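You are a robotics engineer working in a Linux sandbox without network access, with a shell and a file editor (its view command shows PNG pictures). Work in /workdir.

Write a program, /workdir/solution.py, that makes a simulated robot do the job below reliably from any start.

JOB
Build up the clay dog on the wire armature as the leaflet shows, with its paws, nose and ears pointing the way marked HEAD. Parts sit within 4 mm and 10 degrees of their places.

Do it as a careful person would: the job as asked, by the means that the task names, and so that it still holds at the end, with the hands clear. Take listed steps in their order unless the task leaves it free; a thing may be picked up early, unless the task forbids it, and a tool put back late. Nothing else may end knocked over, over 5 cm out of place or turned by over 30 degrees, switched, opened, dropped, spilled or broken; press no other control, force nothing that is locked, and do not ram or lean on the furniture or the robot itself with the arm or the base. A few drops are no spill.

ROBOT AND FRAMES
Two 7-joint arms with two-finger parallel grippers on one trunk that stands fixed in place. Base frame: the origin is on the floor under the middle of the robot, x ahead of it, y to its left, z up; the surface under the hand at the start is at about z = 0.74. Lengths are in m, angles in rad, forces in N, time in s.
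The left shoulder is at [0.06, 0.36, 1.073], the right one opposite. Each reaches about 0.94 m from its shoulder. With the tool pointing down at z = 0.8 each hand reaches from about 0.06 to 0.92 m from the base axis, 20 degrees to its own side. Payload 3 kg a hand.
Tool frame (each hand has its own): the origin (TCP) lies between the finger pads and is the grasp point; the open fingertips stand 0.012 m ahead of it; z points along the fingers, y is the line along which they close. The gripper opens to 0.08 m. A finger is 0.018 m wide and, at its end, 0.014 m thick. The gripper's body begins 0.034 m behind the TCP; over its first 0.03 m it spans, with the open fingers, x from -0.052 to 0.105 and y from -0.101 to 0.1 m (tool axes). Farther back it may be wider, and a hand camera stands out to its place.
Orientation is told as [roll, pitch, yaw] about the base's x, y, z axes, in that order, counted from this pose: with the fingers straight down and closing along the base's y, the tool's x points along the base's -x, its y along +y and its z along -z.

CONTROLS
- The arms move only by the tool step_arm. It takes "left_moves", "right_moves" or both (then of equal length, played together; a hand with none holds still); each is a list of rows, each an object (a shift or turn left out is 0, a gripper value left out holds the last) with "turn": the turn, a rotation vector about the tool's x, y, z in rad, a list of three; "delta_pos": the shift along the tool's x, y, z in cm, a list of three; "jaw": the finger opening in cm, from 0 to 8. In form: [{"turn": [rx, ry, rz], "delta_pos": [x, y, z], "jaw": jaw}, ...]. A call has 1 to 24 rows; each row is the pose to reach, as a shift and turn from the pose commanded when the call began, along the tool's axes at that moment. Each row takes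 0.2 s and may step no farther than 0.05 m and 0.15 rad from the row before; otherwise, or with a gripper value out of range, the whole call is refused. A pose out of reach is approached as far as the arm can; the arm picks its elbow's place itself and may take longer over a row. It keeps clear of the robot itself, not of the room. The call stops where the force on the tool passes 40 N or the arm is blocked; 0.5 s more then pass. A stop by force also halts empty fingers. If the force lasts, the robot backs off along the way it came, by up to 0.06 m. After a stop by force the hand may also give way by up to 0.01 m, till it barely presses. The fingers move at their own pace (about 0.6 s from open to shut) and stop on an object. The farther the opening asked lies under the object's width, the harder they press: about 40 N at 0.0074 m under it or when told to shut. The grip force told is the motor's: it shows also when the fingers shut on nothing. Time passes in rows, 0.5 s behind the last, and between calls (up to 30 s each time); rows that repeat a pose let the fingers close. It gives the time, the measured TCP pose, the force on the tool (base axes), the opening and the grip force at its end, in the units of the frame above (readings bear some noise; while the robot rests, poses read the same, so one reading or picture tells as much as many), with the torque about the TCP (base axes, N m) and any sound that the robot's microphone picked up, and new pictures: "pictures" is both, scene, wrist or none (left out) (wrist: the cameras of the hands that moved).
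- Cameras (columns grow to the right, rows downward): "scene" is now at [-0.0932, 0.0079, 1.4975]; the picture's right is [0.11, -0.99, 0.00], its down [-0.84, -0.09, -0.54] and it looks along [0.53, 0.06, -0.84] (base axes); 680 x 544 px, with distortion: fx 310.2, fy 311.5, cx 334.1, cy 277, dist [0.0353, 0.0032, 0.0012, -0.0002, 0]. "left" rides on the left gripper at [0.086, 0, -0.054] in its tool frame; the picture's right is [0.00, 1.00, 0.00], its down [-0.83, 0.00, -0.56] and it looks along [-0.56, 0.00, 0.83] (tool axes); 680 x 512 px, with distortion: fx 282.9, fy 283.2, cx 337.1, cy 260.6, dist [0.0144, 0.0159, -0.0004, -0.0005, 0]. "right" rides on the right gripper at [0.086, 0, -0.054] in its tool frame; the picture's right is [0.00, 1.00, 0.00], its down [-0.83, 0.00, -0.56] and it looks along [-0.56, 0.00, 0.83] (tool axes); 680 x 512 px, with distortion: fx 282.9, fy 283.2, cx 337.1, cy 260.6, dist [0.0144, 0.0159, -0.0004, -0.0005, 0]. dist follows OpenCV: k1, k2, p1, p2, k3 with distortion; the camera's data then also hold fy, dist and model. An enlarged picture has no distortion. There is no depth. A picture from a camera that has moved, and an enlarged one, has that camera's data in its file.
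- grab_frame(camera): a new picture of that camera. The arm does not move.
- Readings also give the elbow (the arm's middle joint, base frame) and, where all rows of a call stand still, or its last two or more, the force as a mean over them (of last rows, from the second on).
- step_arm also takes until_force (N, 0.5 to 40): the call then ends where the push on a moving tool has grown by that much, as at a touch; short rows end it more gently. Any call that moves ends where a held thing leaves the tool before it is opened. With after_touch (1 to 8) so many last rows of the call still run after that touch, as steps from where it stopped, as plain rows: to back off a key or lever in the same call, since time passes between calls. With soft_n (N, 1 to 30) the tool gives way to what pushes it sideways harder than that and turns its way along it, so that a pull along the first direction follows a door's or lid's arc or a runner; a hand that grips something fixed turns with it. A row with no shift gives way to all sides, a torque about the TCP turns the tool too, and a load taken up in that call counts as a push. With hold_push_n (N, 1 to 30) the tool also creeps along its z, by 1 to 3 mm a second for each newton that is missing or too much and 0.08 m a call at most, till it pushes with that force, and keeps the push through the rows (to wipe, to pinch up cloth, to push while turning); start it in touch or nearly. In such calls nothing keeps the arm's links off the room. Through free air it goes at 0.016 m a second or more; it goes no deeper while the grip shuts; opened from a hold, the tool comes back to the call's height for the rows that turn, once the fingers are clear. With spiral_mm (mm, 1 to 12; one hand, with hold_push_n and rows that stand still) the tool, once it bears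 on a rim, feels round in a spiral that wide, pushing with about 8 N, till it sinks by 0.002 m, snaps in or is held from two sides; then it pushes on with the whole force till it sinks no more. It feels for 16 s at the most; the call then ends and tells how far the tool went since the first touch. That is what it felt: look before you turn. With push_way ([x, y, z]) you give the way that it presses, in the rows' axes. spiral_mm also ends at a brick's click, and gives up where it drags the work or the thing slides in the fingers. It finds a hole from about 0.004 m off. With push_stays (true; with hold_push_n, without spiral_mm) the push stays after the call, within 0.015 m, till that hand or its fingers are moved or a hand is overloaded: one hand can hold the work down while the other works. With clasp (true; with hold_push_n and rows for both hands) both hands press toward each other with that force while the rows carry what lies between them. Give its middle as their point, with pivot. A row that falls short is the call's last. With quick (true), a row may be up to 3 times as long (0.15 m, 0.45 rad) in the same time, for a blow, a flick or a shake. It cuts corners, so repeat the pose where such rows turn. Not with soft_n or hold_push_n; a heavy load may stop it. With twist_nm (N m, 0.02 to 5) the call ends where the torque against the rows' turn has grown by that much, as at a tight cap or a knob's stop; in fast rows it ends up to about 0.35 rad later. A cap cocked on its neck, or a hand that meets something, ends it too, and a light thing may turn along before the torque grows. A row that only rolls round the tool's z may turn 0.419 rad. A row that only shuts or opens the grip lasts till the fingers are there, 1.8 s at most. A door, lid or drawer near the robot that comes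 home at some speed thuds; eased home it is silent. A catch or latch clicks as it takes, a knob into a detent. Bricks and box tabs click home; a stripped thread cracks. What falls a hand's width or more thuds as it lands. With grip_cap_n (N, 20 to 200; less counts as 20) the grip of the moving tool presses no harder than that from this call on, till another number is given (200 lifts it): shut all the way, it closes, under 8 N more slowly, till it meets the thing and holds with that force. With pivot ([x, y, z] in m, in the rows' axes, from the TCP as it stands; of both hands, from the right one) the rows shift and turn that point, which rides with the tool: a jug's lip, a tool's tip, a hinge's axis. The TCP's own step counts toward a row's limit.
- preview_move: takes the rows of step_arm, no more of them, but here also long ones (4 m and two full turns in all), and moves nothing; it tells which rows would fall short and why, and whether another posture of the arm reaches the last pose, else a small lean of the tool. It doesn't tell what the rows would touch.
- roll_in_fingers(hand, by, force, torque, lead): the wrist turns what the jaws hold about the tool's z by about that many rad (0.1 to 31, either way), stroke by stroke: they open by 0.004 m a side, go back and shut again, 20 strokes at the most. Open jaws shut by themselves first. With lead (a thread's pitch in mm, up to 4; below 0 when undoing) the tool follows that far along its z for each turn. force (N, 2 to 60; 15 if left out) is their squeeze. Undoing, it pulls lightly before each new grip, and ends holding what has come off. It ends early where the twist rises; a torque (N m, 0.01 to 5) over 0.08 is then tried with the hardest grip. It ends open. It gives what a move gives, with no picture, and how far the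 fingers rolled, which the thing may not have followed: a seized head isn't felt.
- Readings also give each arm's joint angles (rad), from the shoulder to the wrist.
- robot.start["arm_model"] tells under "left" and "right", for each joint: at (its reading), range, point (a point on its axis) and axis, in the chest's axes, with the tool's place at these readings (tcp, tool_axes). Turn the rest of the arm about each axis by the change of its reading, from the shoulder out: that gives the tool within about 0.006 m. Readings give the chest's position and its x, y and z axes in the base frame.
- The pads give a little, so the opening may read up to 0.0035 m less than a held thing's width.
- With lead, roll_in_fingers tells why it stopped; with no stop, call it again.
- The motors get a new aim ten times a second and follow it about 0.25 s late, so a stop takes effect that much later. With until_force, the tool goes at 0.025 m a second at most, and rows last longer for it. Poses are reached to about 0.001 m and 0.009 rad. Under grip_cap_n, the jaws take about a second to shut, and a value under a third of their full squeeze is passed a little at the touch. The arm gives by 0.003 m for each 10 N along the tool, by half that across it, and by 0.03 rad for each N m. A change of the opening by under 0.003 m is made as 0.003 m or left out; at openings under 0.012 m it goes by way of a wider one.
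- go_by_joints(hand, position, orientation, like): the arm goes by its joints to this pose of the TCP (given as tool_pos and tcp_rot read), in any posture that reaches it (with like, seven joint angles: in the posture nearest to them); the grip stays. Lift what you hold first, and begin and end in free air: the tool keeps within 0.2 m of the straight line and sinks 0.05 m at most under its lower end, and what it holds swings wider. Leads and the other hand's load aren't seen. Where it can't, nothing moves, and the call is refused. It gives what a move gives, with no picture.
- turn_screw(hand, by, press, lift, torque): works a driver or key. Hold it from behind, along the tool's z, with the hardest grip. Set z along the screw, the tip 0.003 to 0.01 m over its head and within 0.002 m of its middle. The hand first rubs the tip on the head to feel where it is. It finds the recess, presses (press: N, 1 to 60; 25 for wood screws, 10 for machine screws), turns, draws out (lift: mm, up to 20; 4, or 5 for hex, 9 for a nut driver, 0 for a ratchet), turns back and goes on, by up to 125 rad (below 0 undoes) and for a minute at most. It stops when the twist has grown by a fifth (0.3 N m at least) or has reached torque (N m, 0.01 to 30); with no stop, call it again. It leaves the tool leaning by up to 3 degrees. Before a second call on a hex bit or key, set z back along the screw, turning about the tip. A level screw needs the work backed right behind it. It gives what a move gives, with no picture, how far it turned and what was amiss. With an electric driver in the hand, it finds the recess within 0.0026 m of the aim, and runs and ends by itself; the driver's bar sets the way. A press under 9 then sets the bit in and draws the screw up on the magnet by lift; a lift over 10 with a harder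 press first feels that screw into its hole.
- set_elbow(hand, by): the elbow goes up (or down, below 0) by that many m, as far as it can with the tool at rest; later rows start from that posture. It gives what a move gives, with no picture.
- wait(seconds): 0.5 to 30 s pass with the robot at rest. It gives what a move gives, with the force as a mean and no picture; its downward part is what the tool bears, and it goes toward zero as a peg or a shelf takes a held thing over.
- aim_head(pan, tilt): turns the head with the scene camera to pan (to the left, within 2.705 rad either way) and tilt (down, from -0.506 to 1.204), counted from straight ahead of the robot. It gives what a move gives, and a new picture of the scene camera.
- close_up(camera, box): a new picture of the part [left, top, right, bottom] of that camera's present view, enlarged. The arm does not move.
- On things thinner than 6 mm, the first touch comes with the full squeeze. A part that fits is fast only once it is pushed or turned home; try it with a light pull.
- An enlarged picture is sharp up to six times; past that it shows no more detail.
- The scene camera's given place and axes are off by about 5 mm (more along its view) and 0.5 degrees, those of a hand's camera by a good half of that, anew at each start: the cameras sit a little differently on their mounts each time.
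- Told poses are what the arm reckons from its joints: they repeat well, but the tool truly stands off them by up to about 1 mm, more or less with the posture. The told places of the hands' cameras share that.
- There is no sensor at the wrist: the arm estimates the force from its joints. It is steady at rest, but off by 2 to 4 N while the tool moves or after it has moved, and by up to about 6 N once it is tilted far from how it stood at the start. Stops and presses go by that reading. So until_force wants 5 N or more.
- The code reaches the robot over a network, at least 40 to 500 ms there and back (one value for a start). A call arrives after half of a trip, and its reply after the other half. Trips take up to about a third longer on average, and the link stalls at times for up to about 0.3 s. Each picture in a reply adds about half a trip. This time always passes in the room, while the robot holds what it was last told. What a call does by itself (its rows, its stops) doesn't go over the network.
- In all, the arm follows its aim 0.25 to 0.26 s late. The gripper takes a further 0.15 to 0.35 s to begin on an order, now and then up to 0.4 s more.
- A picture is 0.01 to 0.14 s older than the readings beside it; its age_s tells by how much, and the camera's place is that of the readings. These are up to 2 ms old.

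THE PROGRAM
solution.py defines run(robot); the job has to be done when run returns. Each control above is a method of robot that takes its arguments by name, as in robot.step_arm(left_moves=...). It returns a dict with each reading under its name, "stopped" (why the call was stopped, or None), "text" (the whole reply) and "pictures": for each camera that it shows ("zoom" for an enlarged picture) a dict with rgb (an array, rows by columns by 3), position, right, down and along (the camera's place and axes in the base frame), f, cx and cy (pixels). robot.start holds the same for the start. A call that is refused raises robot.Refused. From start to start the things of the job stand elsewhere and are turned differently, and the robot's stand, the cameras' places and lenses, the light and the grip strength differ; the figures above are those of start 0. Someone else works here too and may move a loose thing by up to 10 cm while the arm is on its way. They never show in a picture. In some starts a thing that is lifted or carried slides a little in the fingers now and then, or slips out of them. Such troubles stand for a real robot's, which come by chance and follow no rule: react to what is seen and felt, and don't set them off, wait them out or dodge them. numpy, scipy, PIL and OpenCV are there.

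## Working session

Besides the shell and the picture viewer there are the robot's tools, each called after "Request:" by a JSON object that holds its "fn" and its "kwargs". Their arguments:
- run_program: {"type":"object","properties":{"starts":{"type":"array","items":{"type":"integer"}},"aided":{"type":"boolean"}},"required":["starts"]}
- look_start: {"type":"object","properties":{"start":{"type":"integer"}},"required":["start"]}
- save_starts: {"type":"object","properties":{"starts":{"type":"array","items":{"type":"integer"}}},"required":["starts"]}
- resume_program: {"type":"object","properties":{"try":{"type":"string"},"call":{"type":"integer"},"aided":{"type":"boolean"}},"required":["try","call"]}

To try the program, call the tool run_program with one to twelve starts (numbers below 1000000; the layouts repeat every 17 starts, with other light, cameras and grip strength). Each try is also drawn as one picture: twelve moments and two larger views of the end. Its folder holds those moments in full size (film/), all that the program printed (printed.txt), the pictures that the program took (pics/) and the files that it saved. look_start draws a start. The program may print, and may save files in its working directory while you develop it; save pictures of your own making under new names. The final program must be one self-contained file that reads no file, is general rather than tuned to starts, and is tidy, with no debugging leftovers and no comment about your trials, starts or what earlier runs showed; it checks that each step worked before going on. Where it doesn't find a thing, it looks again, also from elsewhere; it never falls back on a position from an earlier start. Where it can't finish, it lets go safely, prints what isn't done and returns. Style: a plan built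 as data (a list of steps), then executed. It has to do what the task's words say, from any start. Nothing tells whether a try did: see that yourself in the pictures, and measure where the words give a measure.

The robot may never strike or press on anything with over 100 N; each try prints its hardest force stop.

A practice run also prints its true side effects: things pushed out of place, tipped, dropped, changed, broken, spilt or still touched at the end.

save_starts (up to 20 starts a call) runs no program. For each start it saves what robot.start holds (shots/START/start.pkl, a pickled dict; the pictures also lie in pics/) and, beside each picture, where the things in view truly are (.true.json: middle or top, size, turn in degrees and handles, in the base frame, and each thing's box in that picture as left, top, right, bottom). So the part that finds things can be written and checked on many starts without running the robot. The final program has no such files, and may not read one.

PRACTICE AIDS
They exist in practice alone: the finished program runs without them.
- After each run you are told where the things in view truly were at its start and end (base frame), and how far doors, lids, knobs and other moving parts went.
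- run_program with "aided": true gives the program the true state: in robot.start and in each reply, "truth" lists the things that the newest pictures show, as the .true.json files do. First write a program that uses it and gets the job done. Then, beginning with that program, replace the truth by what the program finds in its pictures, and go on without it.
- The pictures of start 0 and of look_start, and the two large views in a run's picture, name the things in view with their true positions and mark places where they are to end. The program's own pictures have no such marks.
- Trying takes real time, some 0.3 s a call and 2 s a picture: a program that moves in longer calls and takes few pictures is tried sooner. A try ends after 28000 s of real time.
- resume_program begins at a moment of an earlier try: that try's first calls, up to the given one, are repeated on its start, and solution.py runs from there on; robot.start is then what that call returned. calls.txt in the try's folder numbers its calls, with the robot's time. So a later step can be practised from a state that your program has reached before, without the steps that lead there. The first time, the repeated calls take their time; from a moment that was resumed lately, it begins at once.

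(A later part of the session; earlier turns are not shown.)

```bash
cd /workdir; cat src/k_plan.py src/m_robot.py
```

```text
# ------------------------------------------------------------------------------------ choosing grips

Move = namedtuple("Move", "cost grip width opening start goal hand joints", defaults=[None, None])


def hand_skin(boxes, spacing):
    """Rows of: a point on the hand, the normal there, and the way that it moves as the fingers open."""
    rows = []
    for low, high, finger in boxes:
        lines = [np.linspace(start, end, int((end - start) / spacing) + 2) for start, end in zip(low, high)]
        for axis in range(3):
            for side, level in ((-1, low[axis]), (1, high[axis])):
                face = grid(*lines[:axis], [level], *lines[axis + 1:]).reshape(-1, 3)
                rows.append(np.c_[face, np.tile([*side * np.eye(3)[axis], 0, finger / 2, 0], (len(face), 1))])
    return np.vstack(rows)


FINGER_SKIN, BODY_SKIN = hand_skin(HAND[:4], 0.004), hand_skin(HAND[4:], 0.009)
ROUGH_SKIN = np.vstack([FINGER_SKIN[::5], BODY_SKIN[::11]])
TOOL_AXES = np.concatenate([
    (turn_z(np.radians(np.arange(0, 360, step)))[:, None] @ turn([np.radians(roll), 0, 0])
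     @ turn(np.outer(np.radians(np.arange(0, 360, 15)), [0, 1, 0])) @ POINTING_DOWN).reshape(-1, 3, 3)
    for roll, step in [(0, 7.5)] + [(side * roll, 15) for roll in range(15, 90, 15) for side in (-1, 1)]])


@lru_cache(maxsize=4000)
def contacts(shape, index):
    """The best grips on a part with these tool axes: tool poses in its frame, widths and costs."""
    axes = TOOL_AXES[index]
    (x, y, z), normals = ((shape.skin - shape.centre) @ axes).T, shape.normals @ axes
    across, along = np.arange(x.min(), x.max(), 0.003), z.min() + np.arange(-0.006, 0.029, 0.003)
    pad_middles, means, overhang, cover = grid(across, along + 0.002), [], [], 0
    for side in (1, -1):
        on = side * normals[:, 1] > -0.1
        in_line, ahead = np.abs(x[on] - across[:, None]) < 0.009, z[on, None] - along
        weights = in_line * np.exp(side * y[on] / 0.0005)
        values = np.stack([np.ones(len(x)), side * y, x, z, x ** 2 + z ** 2, *normals.T[::2]])[:, None, on]
        on_pad = (np.abs(ahead - 0.002) < 0.01).astype(float)
        sums, cover = (weights * values) @ on_pad + 1e-90, cover + in_line * np.abs(normals[on, 1]) @ on_pad / 250
        means.append(np.moveaxis(sums[1:] / sums[0], 0, 2))
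        overhang.append(0.0005 * np.log((weights @ (ahead < -0.008) + 1e-90) / sums[0]))
    means = np.array(means)
    depth, spot = means[..., 0], means[..., 1:3]
    width = depth.sum(0) + 0.001
    slope = np.linalg.norm(means[..., 4:], axis=-1).max(0)
    skew = np.linalg.norm(spot[0] - spot[1], axis=-1) / width.clip(0.005)
    patch = np.sqrt(np.abs(means[..., 3] - (spot ** 2).sum(-1))).mean(0)
    off_pad = np.abs(spot.mean(0) - pad_middles).max(-1) / 0.0095
    lever = np.linalg.norm(spot.mean(0), axis=-1)
    cost = 10 * slope ** 2 + 15 * skew ** 2 + 2 * np.exp(-patch / 0.004) + 2 * off_pad ** 4 + 1.2e6 * shape.volume * lever
    cost += 150 * (width - 0.058).clip(0) + 2.5 * (1 - np.minimum(cover, 1)) ** 2
    usable = (slope < 0.5) & (skew < 0.35) & (off_pad < 0.9) & (width > 0.008) & (width < 0.072)
    usable &= np.max(overhang, 0) < 0.002
    points = np.dstack([pad_middles[..., 0], (depth[0] - depth[1]) / 2, pad_middles[..., 1] - 0.002])[usable]
    return points @ axes.T + shape.centre, width[usable], cost[usable]


class Place:
    """A pose of a part among other things, to which the hand comes straight down.

    Where a wire is in the hand's way, the part may be let go up to "drop" above that pose. Tool poses
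    like the shunned ones, with which a try has failed, are avoided."""

    MARGINS = {0.0045: 0, 0.003: 0.7, 0.0015: 2.2}

    def __init__(self, shape, frame, relief, drop=0.0, shunned=()):
        self.shape, self.frame, self.relief, self.drop = shape, frame, relief, drop
        self.shunned = [tool[:3, :3] for tool in shunned
                        if np.linalg.norm(tool[:3, 3] - apply(frame, shape.centre)) < shape.radius + 0.02]

    @cached_property
    def own(self):
        return Relief.level(0).plus(apply(self.frame, self.shape.skin))

    def awkwardness(self, axes):
        """The cost of the hand's lean here, for tool axes in the part's frame."""
        axes = self.frame[:3, :3] @ axes
        _, roll, upright = axes[:, 2].T
        cost = 3 * (1 + upright) + 20 * roll ** 2
        for other in self.shunned:
            cost += 4 * ((axes * other).sum((1, 2)) > 2.85)
        return np.where((upright < -0.47) & (np.abs(roll) < 0.43), cost, np.inf)

    def covered(self):
        """Whether something lies on the part."""
        skin = apply(self.frame, self.shape.skin)
        return (self.relief.at(skin) > np.maximum(skin[:, 2] + 0.004, MAT_TOP + 0.01)).mean() > 0.05

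    def lift(self, relief, skin, axes, points, openings):
        """How much higher the hand would have to be for its skin to clear the relief by 2 mm."""
        rotation = self.frame[:3, :3] @ axes
        skin = skin[skin[:, 3:6] @ rotation[2] < -0.01]
        spots = apply(self.frame, points)[:, None] + skin[:, :3] @ rotation.T
        spots += openings[:, None, None] * (skin[:, 6:] @ rotation.T)
        return ((relief.at(spots) - spots[..., 2]).max(1) + 0.002).clip(0)

    def judge(self, axes, points, widths):
        """For grips with the same tool axes: their cost here, the opening needed and the drop."""
        result = np.tile([np.inf, 0, 0], (len(points), 1))
        needed = np.maximum(self.lift(self.relief.widened(0.0015), FINGER_SKIN, axes, points, widths),
                            self.lift(self.relief.widened(0.006), BODY_SKIN, axes, points, widths))
        live = (needed <= self.drop) & (self.lift(self.own.widened(0.003), BODY_SKIN, axes, points, widths) == 0)
        for margin, penalty in self.MARGINS.items():
            for extra in (0.003, 0.011):
                chosen = np.flatnonzero(live & (result[:, 0] > penalty + 250 * needed))
                openings = np.minimum(widths[chosen] + 2 * margin + extra, FULL_OPEN)
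                fingers = (FINGER_SKIN, axes, points[chosen], openings)
                drops = np.maximum(needed[chosen], self.lift(self.relief.widened(margin), *fingers))
                costs = penalty + 250 * drops
                better = (drops <= self.drop) & (costs < result[chosen, 0])
                better &= self.lift(self.own.widened(margin), *fingers) == 0
                result[chosen[better]] = np.c_[costs, openings, drops][better]
        return result.T

    def postures(self, arm, grips):
        """For each grip the posture at travel height from which the arm comes down, and the cost."""
        tools = self.frame @ grips
        joints, strain = arm.best(tools)
        strain[self.relief.touches(*arm.balls(joints)) | arm.cramped(joints)] = np.inf
        for goals in np.swapaxes(way_up(arm, tools), 0, 1):
            before = joints
            joints, there = arm.solve(goals, joints, 30, ease=0.1)
            smooth = (np.abs(joints - before).max(1) < 1.5) & ~arm.cramped(joints)
            strain = np.where(smooth, np.maximum(strain, there), np.inf)
        return joints, np.where(strain < 4.5, 0.5 * strain, np.inf)


class Anywhere(Place):
    """A way of lying on a bare table, at a spot that is still to be chosen."""

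    def __init__(self, shape, rotation):
        super().__init__(shape, shape.resting(rotation, np.r_[AREA.mean(0), TABLE]), Relief.level(TABLE))

    def postures(self, arm, grips):
        return np.zeros((len(grips), 7)), np.zeros(len(grips))


def find_move(arms, start, goal, limit):
    """The cheapest move of a part from one place to the other; None if none costs less than the limit."""
    leans = start.awkwardness(TOOL_AXES) + goal.awkwardness(TOOL_AXES)
    best = None
    for batch in np.array_split(np.argsort(leans), len(leans) // 120):
        moves = []
        for index in batch[leans[batch] + 2 < limit]:
            axes, (points, widths, costs) = TOOL_AXES[index], contacts(start.shape, index)
            costs = costs + leans[index]
            least = costs.copy()
            for place in (goal, start):
                drops = place.lift(place.relief.widened(0.0015), ROUGH_SKIN, axes, points, widths)
                least += np.where(drops <= place.drop, 250 * drops, np.inf)
            kept = np.argsort(least)[:min(20, (least + 1 < limit).sum())]
            if len(kept):
                points, widths = points[kept], widths[kept]
                here, openings, _ = start.judge(axes, points, widths)
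                costs = costs[kept] + here + goal.judge(axes, points, widths)[0]
                pick = costs.argmin()
                if costs[pick] + 0.5 < limit:
                    moves.append(Move(costs[pick], pose(axes, points[pick]), widths[pick], openings[pick], start, goal))
        for hand, arm in arms.items() if moves else ():
            grips = np.array([move.grip for move in moves])
            joints, costs = start.postures(arm, grips)
            costs += goal.postures(arm, grips)[1] + [move.cost for move in moves]
            pick = costs.argmin()
            if costs[pick] < limit:
                limit, best = costs[pick], moves[pick]._replace(cost=costs[pick], hand=hand, joints=joints[pick])
    return best


def cheapest_move(arms, starts, goals, limit):
    best = None
    for start, goal in product(starts, goals):
        best = find_move(arms, start, goal, best.cost if best else limit) or best
    return best


def find_staging(arms, start, goals, spots, limit):
    """A move that sets a part down on a free spot, so that a move to one of the goals can follow.

    Without goals any way of lying will do, and a part on its head may first be laid on its side."""
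    shape, ways = start.shape, []
    for rest, firmness in shape.rests:
        trial, wobble = Anywhere(shape, rest), max(1 / firmness - 4, 0)
        first = find_move(arms, start, trial, limit - wobble)
        onward = first and cheapest_move(arms, [trial], goals, limit)
        if onward:
            ways.append((first.cost + wobble + onward.cost, rest, first.hand, goals))
        elif first and (not goals or start.frame[2, 2] < -0.3 < rest[2, 2]):
            ways.append((first.cost + wobble + 2 * limit, rest, first.hand, []))
    for _, rest, hand, onward in sorted(ways, key=lambda way: way[0])[:3]:
        for index, spot in enumerate(sorted(spots, key=lambda spot: SIDE[hand] * spot[1] < -0.2)):
            for angle in heading(start.frame @ pose(rest.T)) + (np.array([0, 2, 1, 3]) + index / 2) * np.pi / 2:
                stage = Place(shape, shape.resting(turn_z(angle) @ rest, spot), start.relief)
                move = find_move(arms, start, stage, limit)
                if move and (not onward or cheapest_move(arms, [stage], onward, limit)):
                    return move
    return None


# ------------------------------------------------------------------------------------------ motion

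class Trouble(Exception):
    """An attempt has failed in a way that another attempt may mend."""


class Unfinished(Exception):
    """The job cannot be carried on."""


class Body:
    """Moves the arms and takes pictures."""

    def __init__(self, robot):
        self.robot, self.reading = robot, robot.start
        self.arms = {hand: Arm(robot.start, hand) for hand in SIDE}
        self.cameras = {hand: Camera(robot.start["pictures"][hand]) for hand in SIDE}
        self.parked = set()

    def tool(self, hand):
        rotation = Rotation.from_euler("xyz", self.reading[hand + "_tcp_rot"]).as_matrix()
        return pose(rotation @ POINTING_DOWN, self.reading[hand + "_tool_pos"])

    def opening(self, hand):
        return self.reading[hand + "_grip_width"]

    def holds(self, hand):
        return self.opening(hand) > 0.004 and self.reading[hand + "_grip_force"] > 5

    def joints(self, hand):
        return np.array(self.reading[hand + "_joint angles"])

    def wait(self, seconds=0.5):
        self.reading = self.robot.wait(seconds=seconds)

    def slide(self, hand, *goals, step=0.04, jaw=None, **options):
        """Moves in straight lines through the goals. Gives the reason for a stop, or None."""
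        self.parked.discard(hand)
        corners = (self.tool(hand),) + goals
        way = np.concatenate([between(start, goal, step) for start, goal in zip(corners, goals)])
        for first in range(0, len(way), 22):
            rows = [{"turn": turn_vector(row[:3, :3]).tolist(), "delta_pos": (100 * row[:3, 3]).tolist()}
                    for row in inverse(self.tool(hand)) @ way[first:first + 22]]
            if jaw is not None:
                rows[0]["jaw"] = 100 * float(min(jaw, FULL_OPEN))
            self.reading = self.robot.step_arm(**{hand + "_moves": rows}, **options)
            if self.reading["stopped"]:
                return self.reading["stopped"]
        return None

    def reach(self, hand, *goals, **options):
        """Slides through the goals, and makes sure that the last one is reached."""
        for way in (goals, goals[-1:]):
            stopped = self.slide(hand, *way, **options)
            miss = inverse(goals[-1]) @ self.tool(hand)
            if stopped:
                break
            if np.linalg.norm(miss[:3, 3]) < 0.002 and np.linalg.norm(turn_vector(miss[:3, :3])) < 0.02:
                return
        raise Trouble(f"the {hand} hand did not get there: {stopped or 'out of reach'}")

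    def come_down(self, hand, joints, tool, height, **options):
        """Goes by way of a posture at travel height to that height over a pose."""
        self.travel(hand, joints)
        clear, goal = way_up(self.arms[hand], tool[None])[0, 0], raised(tool, height)
        self.reach(hand, *([clear] if clear[2, 3] > goal[2, 3] else []), goal, **options)

    def set_jaw(self, hand, opening):
        row = {"jaw": 100 * float(min(opening, FULL_OPEN))}
        self.reading = self.robot.step_arm(**{hand + "_moves": [row]}, grip_cap_n=GRIP_FORCE)
        self.wait()

    def rise(self, hand):
        """Goes straight up until the hand is clear of all that stands on the table."""
        tool = self.tool(hand)
        if tool[2, 3] < TRAVEL - 0.03:
            return self.slide(hand, *way_up(self.arms[hand], tool[None])[0])
        return None

    def swing(self, hand, joints):
        """Goes by the joints to a posture at travel height, if need be by way of easier ones."""
        self.parked.discard(hand)
        arm = self.arms[hand]
        home = arm.best(pose(facing(0), [[0.5, 0.3 * SIDE[hand], TRAVEL + 0.05]]))[0][0]
        stops = [np.r_[home[:6], end[6]] for end in (self.joints(hand), joints)]
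        for route in ([joints], [home, joints], stops + [(stops[1] + joints) / 2, joints]):
            try:
                for stop in route:
                    goal = arm.forward(stop[None])[0][0]
                    angles = Rotation.from_matrix(goal[:3, :3] @ POINTING_DOWN).as_euler("xyz")
                    self.reading = self.robot.go_by_joints(hand=hand, position=goal[:3, 3].tolist(),
                                                           orientation=angles.tolist(), like=stop.tolist())
                    if self.reading["stopped"]:
                        raise Trouble(f"the {hand} arm was stopped on its way: {self.reading['stopped']}")
                return
            except self.robot.Refused:
                continue
        raise Trouble(f"the {hand} arm found no way")

    def park(self, hand):
        if hand not in self.parked:
            self.rise(hand)
            self.swing(hand, self.arms[hand].parked)
            self.parked.add(hand)

    def travel(self, hand, joints):
        """Takes one arm to a posture at travel height, with the other out of the way."""
        self.rise(hand)
        self.park(OTHER[hand])
        self.swing(hand, joints)

    def picture(self, hand, target, radius, fingers=False):
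        """An enlarged picture of a ball around the target; the fingers are left out unless asked for."""
        camera, tool = self.cameras[hand], self.tool(hand)
        box = camera.box(apply(inverse(tool), target), radius, fingers)
        shot = self.robot.close_up(camera=hand, box=box)["pictures"]["zoom"]
        return Picture(shot, camera, (tool, self.opening(hand)) if fingers else None)

    def viewpoints(self, target, count, relief, elevations=(42, 55, 75)):
        """Hands and postures at travel height that see the target from directions far apart."""
        options = []
        for hand, arm in self.arms.items():
            tools, ways = [], []
            for elevation in np.radians(elevations):
                for azimuth in np.radians(np.arange(0, 360, 30)):
                    axes = facing(azimuth, max(np.radians(52) - elevation, 0))
                    offset = axes @ CAMERA_AT
                    way = np.array([np.cos(azimuth), np.sin(azimuth), -np.tan(elevation)])
                    eye = target + way * (TRAVEL + offset[2] - target[2]) / way[2]
                    within = 0.2 < (eye - offset)[0] < 0.78 and abs(eye[1]) < 0.66
                    if within and not (relief and relief.hides(target, eye)):
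                        tools.append(pose(axes, eye - offset))
                        ways.append(unit(way))
            if tools:
                joints, strain = arm.best(np.array(tools))
                strain[arm.cramped(joints)] = np.inf
                options += [(hand, *option) for option in zip(joints, strain, ways) if option[1] < 4]
        chosen = []
        while options and len(chosen) < count:
            def merit(option):
                hand, _, strain, way = option
                apart = min([np.linalg.norm(way - other[3]) for other in chosen], default=1)
                new_hand = bool(chosen) and all(hand != other[0] for other in chosen)
                return apart + 0.5 * way[2] - 0.06 * strain - 0.12 * new_hand
            chosen.append(options.pop(int(np.argmax([merit(option) for option in options]))))
        return [(hand, joints) for hand, joints, _, _ in chosen]

    def look(self, targets, radius, count, relief=None, **options):
        """Pictures of each target from several sides, taken along a short round."""
        views = [(*view, target) for target in targets
                 for view in self.viewpoints(target, count, relief, **options)]
        pictures = []
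        while views:
            effort = [np.abs(joints - self.joints(hand)).max() + 9 * (hand in self.parked)
                      for hand, joints, _ in views]
            hand, joints, target = views.pop(int(np.argmin(effort)))
            try:
                self.travel(hand, joints)
            except Trouble:
                continue
            self.wait()
            pictures.append(self.picture(hand, target, radius))
        return pictures


def way_up(arm, tools):
    """For each tool pose the corners of its way to travel height: straight up, then over to the top."""
    clear = raised(tools, np.maximum(1.1 - tools[:, 2, 3], 0.02))
    return np.stack([clear, arm.above(tools)], 1)
```

```bash
cd /workdir; cat src/p_build.py src/z_dev.py; cat dev/wrap.py
```

```text
# -------------------------------------------------------------------------------------------- work

class Builder:
    """Carries out the steps of the plan."""

    ATTEMPTS = 7
    SEARCH = np.c_[np.vstack([[0, 0], 0.002 * circle(6)]), np.zeros(7)]

    def __init__(self, robot):
        self.body = Body(robot)
        self.shapes = {name: Shape(name) for name in MODELS}
        self.scene = None
        self.offsets = {hand: np.zeros(3) for hand in SIDE}
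        self.shunned = []

    # Looking.

    def overview(self, **options):
        rows = [[np.array([x, y, MAT_TOP]) for y in (-0.4, -0.14, 0.14, 0.4)] for x in (0.34, 0.64, 0.88)]
        return self.body.look(rows[0] + rows[1], 0.24, 4, **options) + self.body.look(rows[2], 0.24, 1, **options)

    def map_table(self):
        for elevations in ((42, 55, 75), (48, 65, 85)):
            pictures = self.overview(elevations=elevations)
            for camera in self.body.cameras.values():
                camera.learn_colour([picture for picture in pictures if picture.camera is camera] or pictures)
            armature = find_armature(pictures)
            if armature is not None:
                break
        else:
            raise Unfinished("the armature was not found")
        self.scene = Scene(pictures, armature, self.shapes)
        near = {hand: self.near_views(hand) for hand in SIDE}
        self.scene.armature = fit_armature(pictures + sum(near.values(), []), armature, (0.004, 0.002, 0.002))[0]
        for hand, views in near.items():
            self.offsets[hand] = sum(picture.shift for picture in views) / (len(views) + 1) * np.array([1, 1, 0])
        self.scene.survey(pictures, AREA[0] + 0.03, AREA[1] - 0.03)

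    def near_views(self, hand):
        """Pictures of the armature from close by, which also show by how much this arm errs there."""
        body, relief = self.body, self.scene.relief()
        place = Place(None, raised(self.scene.armature, 0.06), relief)
        axes = facing(np.arange(6) * np.pi / 3 + np.pi / 6)
        views = pose(axes, axes @ (-0.24 * CAMERA_AXES[:, 2] - CAMERA_AT))
        pictures = []
        for view, joints, cost in zip(views, *place.postures(body.arms[hand], views)):
            blocked = place.lift(relief.widened(0.015), BODY_SKIN, view[:3, :3], view[None, :3, 3], np.zeros(1))
            if cost < 2 and not blocked:
                with suppress(Trouble):
                    body.come_down(hand, joints, place.frame @ view, 0)
                    body.wait()
                    pictures.append(body.picture(hand, place.frame[:3, 3], 0.11))
        return pictures

    def look_around(self, spot, reach, views=5):
        pictures = self.body.look([spot], reach + 0.025, views, self.scene.relief())
        self.scene.survey(pictures, spot[:2] - reach, spot[:2] + reach)
        return pictures

    def find(self, name):
        """The loose parts of that name, seen from close by. If one is not where it was, the search widens."""
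        def known():
            return [part for part in self.scene.loose if part.shape.name == name]
        expected = sum(len(step.seats) for step in PLAN if step.part == name)
        expected -= sum(part.shape.name == name for part in self.scene.built)
        for search in range(4):
            spots, found = [part.centre for part in known()], []
            for spot in spots:
                pictures = self.look_around(spot, 0.06)
                for part in known():
                    if np.abs(part.centre - spot)[:2].max() < 0.06:
                        views = best_views(pictures, part.skin)
                        found.append(best_fit(part.shape, views, spun(part.shape, part.frame)))
                        self.scene.loose[self.scene.loose.index(part)] = found[-1]
            found = [part for part in known() if part in found]
            if len(found) >= expected or found and search >= 2:
                return found
            if search == 0 and spots:
                for spot in spots:
                    self.look_around(spot, 0.15, 6)
            if search < 3 and (search or len(known()) < expected):
                pictures = self.overview(elevations=np.array([42, 55, 75]) + 4 * search)
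                self.scene.survey(pictures, AREA[0] + 0.03, AREA[1] - 0.03)
        raise Unfinished(f"the {name} was not found")

    def measure(self, hand, shape, grip):
        """Shows the held part to the other hand's camera from three sides. Gives the true grip."""
        body, other = self.body, OTHER[hand]
        shown = body.arms[hand].best(pose(facing(0), [SHOW_AT]))[0][0]
        axes = facing(SIDE[hand] * np.pi / 2, np.radians(60))
        stand = pose(axes, [SHOW_AT - 0.02 * UP - axes @ (0.235 * CAMERA_AXES[:, 2] + CAMERA_AT)])
        postures = [np.r_[shown[:6], roll] for roll in (-2.9, -0.8, 1.3)]
        postures = postures if body.joints(hand)[6] < -0.8 else postures[::-1]
        body.travel(hand, postures[0])
        body.swing(other, body.arms[other].best(stand)[0][0])
        pictures, held = [], inverse(grip)
        for posture in postures:
            if pictures:
                body.swing(hand, posture)
            body.wait()
            tool = body.tool(hand)
            pictures.append(body.picture(other, apply(tool @ held, shape.centre), shape.radius + 0.015))
            pictures[-1].holder, pictures[-1].screen = tool, (tool, body.opening(hand))
        part = best_fit(shape, pictures, spun(shape, held))
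        if part.match < 0.7:
            pivots = pose(turn(np.outer([0, -0.3, 0.3, -0.7, 0.7], [0, 1, 0]))) @ held
            slid = best_fit(shape, pictures, pivots, reaches=(0.012, 0.012, 0.008, 0.005, 0.003, 0.002, 0.001))
            part = max(part, slid, key=lambda fit: fit.match)
        note("measure", shape.name, hand, six(held, part.frame), round(part.match, 2))
        if part.match < 0.5:
            raise Trouble(f"the {shape.name} is not seen in the fingers")
        return inverse(part.frame)

    def inspect(self, shape, frame):
        """Where a part is that has been let go at this pose on the armature; None if it is not there."""
        scene, centre = self.scene, apply(frame, shape.centre)
        pictures = self.body.look([centre], shape.radius + 0.02, 5, scene.relief())
        for picture in pictures:
            scene.mark_blind(picture, centre)
        turned = frame @ pose(turn_z(np.radians([0, -15, 15, -35, 35])))
        part = best_fit(shape, pictures, turned, reaches=(0.003, 0.002, 0.0015, 0.001, 0.001),
                        spread=(0.02, 0.02, 0.2, 0.0015, 0.0015, 0.0015), on_clay=True)
        note("inspect", shape.name, six(frame, part.frame), round(part.match, 2))
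        return part if part.match > 0.35 and all(is_there(part, picture) for picture in pictures) else None

    # Choosing.

    def seats(self, step):
        """The seats of a step that are still empty. Those on another part's pegs follow that part."""
        base = self.scene.armature
        if step.on:
            carrier = next(part for part in self.scene.built if part.shape.name == step.on)
            meant = np.array(next(other for other in PLAN if other.part == step.on).seats[0]) / 1000
            base = carrier.frame @ pose(position=-meant)
        angle = np.clip(heading(inverse(self.scene.armature) @ base), -0.05, 0.05)
        return [pose(turn_z(angle) @ self.scene.armature[:3, :3], spot) for spot in apply(base, np.array(step.seats) / 1000)
                if not any(part.shape.name == step.part and np.linalg.norm(part.frame[:3, 3] - spot) < 0.01
                           for part in self.scene.built)]

    def choose(self, parts, seats, entry):
        """The next move: to a seat if a good grip allows it, else to the table to make room for one."""
        scene, arms = self.scene, self.body.arms
        starts = [Place(part.shape, part.frame, scene.relief(part), 0, self.shunned) for part in parts]
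        starts = [start for start in starts if not start.covered()]
        for limit, drop in ((9, 0.02), (14, 0.02), (24, 0.06)):
            goals = [Place(parts[0].shape, seat, scene.relief(), min(drop, entry / 3), self.shunned) for seat in seats]
            move = cheapest_move(arms, starts, goals, limit)
            for start in starts:
                move = move or find_staging(arms, start, goals, scene.free_spots(start), limit)
            if move:
                return move
        distances = [min(cKDTree(part.skin).query(other.skin[::10])[0].min() for part in parts)
                     for other in scene.loose]
        for distance, other in sorted(zip(distances, scene.loose), key=lambda pair: pair[0]):
            if distance < 0.07 and other not in parts:
                start = Place(other.shape, other.frame, scene.relief(other), 0, self.shunned)
                move = not start.covered() and find_staging(arms, start, [], scene.free_spots(start), 16)
                if move:
                    return move
        raise Trouble(f"no grip was found on the {parts[0].shape.name}")

    # Handling.

    def aim(self, hand, tool):
        return pose(position=-self.offsets[hand]) @ tool

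    @contextmanager
    def trying(self, tool):
        """Remembers a tool pose as one to avoid if trouble arises with it."""
        try:
            yield tool
        except Trouble:
            self.shunned.append(tool)
            raise

    def grasp(self, move):
        body, hand, shape = self.body, move.hand, move.start.shape
        part = Part(shape, move.start.frame)
        with self.trying(self.aim(hand, part.frame @ move.grip)) as tool:
            body.come_down(hand, move.joints, tool, 0.1, jaw=move.opening)
            picture = body.picture(hand, part.centre, shape.radius + 0.02, fingers=True)
            self.scene.mark_blind(picture)
            if not is_there(part, picture):
                raise Trouble(f"the {shape.name} is no longer where it was")
            body.reach(hand, raised(tool, 0.015), until_force=8)
            body.reach(hand, tool, step=0.004, until_force=8)
            body.set_jaw(hand, 0)
            note("grasp", round(1e3 * move.width, 1), round(1e3 * body.opening(hand), 1), six(tool, body.tool(hand)))
            if abs(body.opening(hand) - move.width + 0.001) > 0.006:
                body.set_jaw(hand, move.opening)
                raise Trouble(f"the fingers missed the {shape.name}")

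    def lower(self, hand, goal, grip, entry):
        """Lowers the held part to the goal, feeling for the wire or peg that enters at that height."""
        body = self.body
        cost, opening, drop = goal.judge(grip[:3, :3], grip[None, :3, 3], np.array([body.opening(hand) + 0.001]))[:, 0]
        joints, strain = goal.postures(body.arms[hand], grip[None])
        if cost + strain[0] == np.inf:
            raise Trouble(f"the {goal.shape.name} sits badly in the fingers")
        with self.trying(self.aim(hand, goal.frame @ grip)) as tool:
            body.come_down(hand, joints[0], tool, entry + 0.02)
            for shift in self.SEARCH:
                line = pose(position=shift) @ tool
                body.reach(hand, raised(line, entry + 0.004), step=0.01)
                note(" hover", six(raised(line, entry + 0.004), body.tool(hand)))
                stopped = body.slide(hand, raised(line, max(entry - 0.009, drop - 0.001)), step=0.002, until_force=7)
                height = body.tool(hand)[2, 3] - tool[2, 3]
                note(" peck", round(1e3 * (entry - height), 1), stopped and stopped[:40], body.reading[hand + "_wrist_force"])
                if not body.holds(hand):
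                    raise Trouble(f"the {goal.shape.name} slipped")
                if not entry or height < entry - 0.004:
                    break
                body.reach(hand, raised(body.tool(hand), 0.004), step=0.01)
            else:
                return False
            if entry - 0.009 > drop - 0.001:
                stopped = body.slide(hand, raised(line, drop - 0.001), step=0.005, until_force=10)
                note(" down", round(1e3 * drop), six(raised(line, drop - 0.001), body.tool(hand)), stopped and stopped[:40], body.reading[hand + "_wrist_force"])
        self.let_go(hand, opening)
        return True

    def let_go(self, hand, opening):
        self.body.set_jaw(hand, opening)
        self.body.slide(hand, raised(self.body.tool(hand), 0.03), step=0.01)
        self.body.rise(hand)

    def put_back(self, move):
        """Sets a part that is still in the fingers down where it was taken."""
        body, hand = self.body, move.hand
        if body.holds(hand):
            tool = self.aim(hand, move.start.frame @ move.grip)
            with suppress(Trouble):
                body.come_down(hand, move.joints, tool, 0.06)
                body.slide(hand, tool, step=0.004, until_force=6)
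        self.let_go(hand, move.opening + 0.004)

    def carry(self, move, entry):
        body, hand, shape = self.body, move.hand, move.start.shape
        self.grasp(move)
        try:
            body.slide(hand, raised(body.tool(hand), 0.03), step=0.015) or body.rise(hand)
            grip = move.grip
            for _ in range(3):
                if not body.holds(hand):
                    raise Trouble(f"the {shape.name} slipped")
                grip = self.measure(hand, shape, grip)
                if self.lower(hand, move.goal, grip, entry):
                    return
            raise Trouble(f"the {shape.name} does not go on")
        except Trouble:
            self.put_back(move)
            raise

    def straighten(self, part):
        """Turns a part on its wire or peg until it points the right way. Gives where it is then."""
        scene = self.scene
        for _ in range(3):
            error = heading(inverse(scene.armature) @ part.frame)
            if abs(error) < np.radians(5):
                break
            start, goal = (Place(part.shape, part.frame @ pose(turn_z(angle)), scene.relief(), 0, self.shunned)
                           for angle in (0, -error))
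            move = find_move(self.body.arms, start, goal, 20)
            if move is None:
                break
            with suppress(Trouble):
                self.grasp(move)
                self.body.slide(move.hand, self.aim(move.hand, goal.frame @ move.grip), until_force=10)
            self.let_go(move.hand, move.opening)
            part = self.inspect(part.shape, goal.frame) or part
        return part

    def attempt(self, step):
        """Makes one move toward a step of the plan."""
        scene, seats = self.scene, self.seats(step)
        entry = (step.peg_top - step.seats[0][2]) / 1000
        move = self.choose(self.find(step.part), seats, entry)
        shape, frame = move.goal.shape, move.goal.frame
        seated = any(seat is frame for seat in seats)
        note("move", shape.name, "seat" if seated else "stage", move)
        self.carry(move, entry if seated else 0)
        scene.loose = [part for part in scene.loose if part.frame is not move.start.frame]
        if not seated:
            scene.loose.append(Part(shape, frame))
            return
        part = self.inspect(shape, frame)
        if part is None:
            raise Trouble(f"the {shape.name} is not seen on its seat")
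        scene.built.append(self.straighten(part))

    def build(self, step):
        for _ in range(self.ATTEMPTS * len(step.seats)):
            try:
                self.attempt(step)
            except Trouble as trouble:
                print(f"Trying again, as {trouble}.")
            if not self.seats(step):
                return
        raise Unfinished(f"the {step.part} could not be put on")

    def withdraw(self):
        for hand in SIDE:
            with suppress(Trouble):
                self.body.rise(hand)
        for hand in SIDE:
            with suppress(Trouble):
                self.body.park(hand)


def run(robot):
    builder, steps = Builder(robot), list(PLAN)
    try:
        builder.withdraw()
        builder.map_table()
        while steps:
            builder.build(steps[0])
            steps.pop(0)
        print("The dog is built.")
    except Unfinished as reason:
        print(f"Stopped, as {reason}. Not done: {', '.join(step.part for step in steps)}.")
    builder.withdraw()


def note(*args): pass
def six(a, b): return np.r_[np.degrees(turn_vector((inverse(a) @ b)[:3, :3])), (inverse(a) @ b)[:3, 3] * 1e3].round(1).tolist()
"""dev only: runs dog.py with logging, recording and state snapshots"""
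import sys,os,time,pickle,copy,traceback,resource,importlib
os.environ['OMP_NUM_THREADS']=os.environ['OPENBLAS_NUM_THREADS']='1'
import dog
from dog import *
cv2.setNumThreads(1)
np.set_printoptions(precision=1,suppress=True,linewidth=200)
def slim(r):
    r=dict(r); r['pictures']={k:{a:b for a,b in p.items() if a!='rgb'} for k,p in (r.get('pictures') or {}).items()}; return r
class Rec:
    def __init__(s,rb):
        s.rb=rb; s.start=rb.start; s.Refused=rb.Refused; s.f=open('rec.pkl','wb'); s.n=0; s.t=0; s.put(('start',{},slim(rb.start)))
    def put(s,x): pickle.dump(x,s.f); s.f.flush()
    def __getattr__(s,name):
        def call(**kw):
            s.n+=1
            try: r=getattr(s.rb,name)(**kw)
            except s.rb.Refused as e: s.put((name,kw,str(e))); dog.note('  refused',name,str(e)[:100]); raise
            s.t=r.get('time_s',s.t); s.put((name,kw,slim(r)))
            if r.get('stopped') or 'thud' in r['text']: dog.note('  STOP',name,str(r.get('stopped'))[:110],'THUD' if 'thud' in r['text'] else '')
            return r
        return call
def desc(m):
    out=''
    for pl in (m.start,m.goal):
        R=pl.frame[:3,:3]@m.grip[:3,:3]; c,o,d=pl.judge(m.grip[:3,:3],m.grip[None,:3,3],np.array([m.width]))[:,0]
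        out+=' | (%.3f %.3f) up%3.0f tilt%+3.0f roll%+3.0f az%4.0f c%.1f drop%.0f'%(*pl.frame[:2,3],np.degrees(np.arccos(pl.frame[2,2].clip(-1,1))),np.degrees(np.arctan2(R[2,0],-R[2,2])),np.degrees(np.arcsin(R[2,1])),np.degrees(np.arctan2(-R[0,1],R[1,1])),c,d*1e3)
    return '%.1f %s w%.0f'%(m.cost,m.hand[0],m.width*1e3)+out
def freeze(B):
    S=B.scene; f=lambda L:[(p.shape.name,p.frame,p.match) for p in L]
    d={k:v for k,v in S.__dict__.items() if k not in('shapes','loose','built','ground')}
    return dict(d=d,loose=f(S.loose),built=f(S.built),cams=copy.deepcopy(B.body.cameras),arms=B.body.arms,offsets=dict(B.offsets),shunned=list(B.shunned))
def thaw(z,ground,B=None,shapes={}):
    if not shapes: shapes.update({n:Shape(n) for n in MODELS})
    if B is None: B=Builder.__new__(Builder); B.body=Body.__new__(Body)
    B.shapes=shapes; S=Scene.__new__(Scene); S.__dict__.update(z['d']); S.shapes=shapes; S.ground=Relief(ground)
    S.loose,S.built=[[Part(shapes[n],F,m) for n,F,m in z[k]] for k in('loose','built')]
    B.scene=S; B.body.cameras=z['cams']; B.body.arms=z['arms']; [setattr(a,'side',SIDE[h]) for h,a in z['arms'].items()]; B.offsets=z['offsets']; B.shunned=z['shunned']; return B
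def read(name):
    L=[]
    with open(name,'rb') as f:
        while True:
            try: L.append(pickle.load(f))
            except Exception: return L
def state(run,call):
    L=[z for z in read(run+'/states.pkl') if z[0]<=call]; return L[-1],np.load(run+'/ground.npz')['g']
def main(robot,resume=None,until=None):
    r=Rec(robot); log=open('log.txt','w'); t0=time.time()
    def note(*a):
        print('%d %.0fs c%.0f'%(r.n,r.t,time.process_time()),*[desc(x) if isinstance(x,Move) else x for x in a],file=log,flush=True)
    dog.note=note
    import builtins
    def pr(*a): note('PRINT',*a); builtins.print(r.n,*a)
    dog.print=pr
    sf=open('states.pkl','wb'); att=Builder.attempt
    def attempt(B,step):
        if not os.path.exists('ground.npz'): np.savez_compressed('ground.npz',g=B.scene.ground.heights); note('armature',six(pose(turn_z(np.pi/2)),B.scene.armature),{h:v*1e3 for h,v in B.offsets.items()},len(B.scene.loose))
        pickle.dump((r.n,step.part,freeze(B)),sf); sf.flush()
        if step.part==until: raise Unfinished('dev stop')
        note('ATTEMPT',step.part); att(B,step)
    Builder.attempt=attempt
    if resume:
        (n,part,z),g=state(*resume)
        def init(B,rb):
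            B.body=Body.__new__(Body); B.body.robot=rb; B.body.reading=rb.wait(seconds=.5); B.body.parked=set(); thaw(z,g,B)
        Builder.__init__=init; Builder.map_table=lambda B:None
        k=[s.part for s in PLAN].index(part); build=Builder.build
        Builder.build=lambda B,step:build(B,step) if PLAN.index(step)>=k else None
    try: dog.run(r)
    except Exception: note(traceback.format_exc()); print(traceback.format_exc()[-900:])
    print('calls',r.n,'sim %.0f cpu %.0f real %.0f rss %d'%(r.t,time.process_time(),time.time()-t0,resource.getrusage(0).ru_maxrss/1e3))

def relief_image(S,centre=None,half=.2,zoom=2):
    H=S.relief().widened(.001).heights
    im=cv2.applyColorMap((np.sqrt((H-.739)/.36).clip(0,1)*255).astype(np.uint8),cv2.COLORMAP_TURBO)
    cv2.polylines(im,[((S.edge[:,0]-AREA[0])*1000)[:,::-1].astype(np.int32)],True,(255,255,255),1)
    im[S.ground.cells(S.strays)]=255
    if centre is not None:
        im=np.pad(im,((300,300),(300,300),(0,0))); i,j=((np.array(centre)[:2]-AREA[0])*1000+300).astype(int); h=int(half*1000); im=im[i-h:i+h,j-h:j+h]
    return cv2.resize(im[::-1,::-1],None,fx=zoom,fy=zoom,interpolation=cv2.INTER_NEAREST if zoom>=1 else cv2.INTER_AREA)
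```

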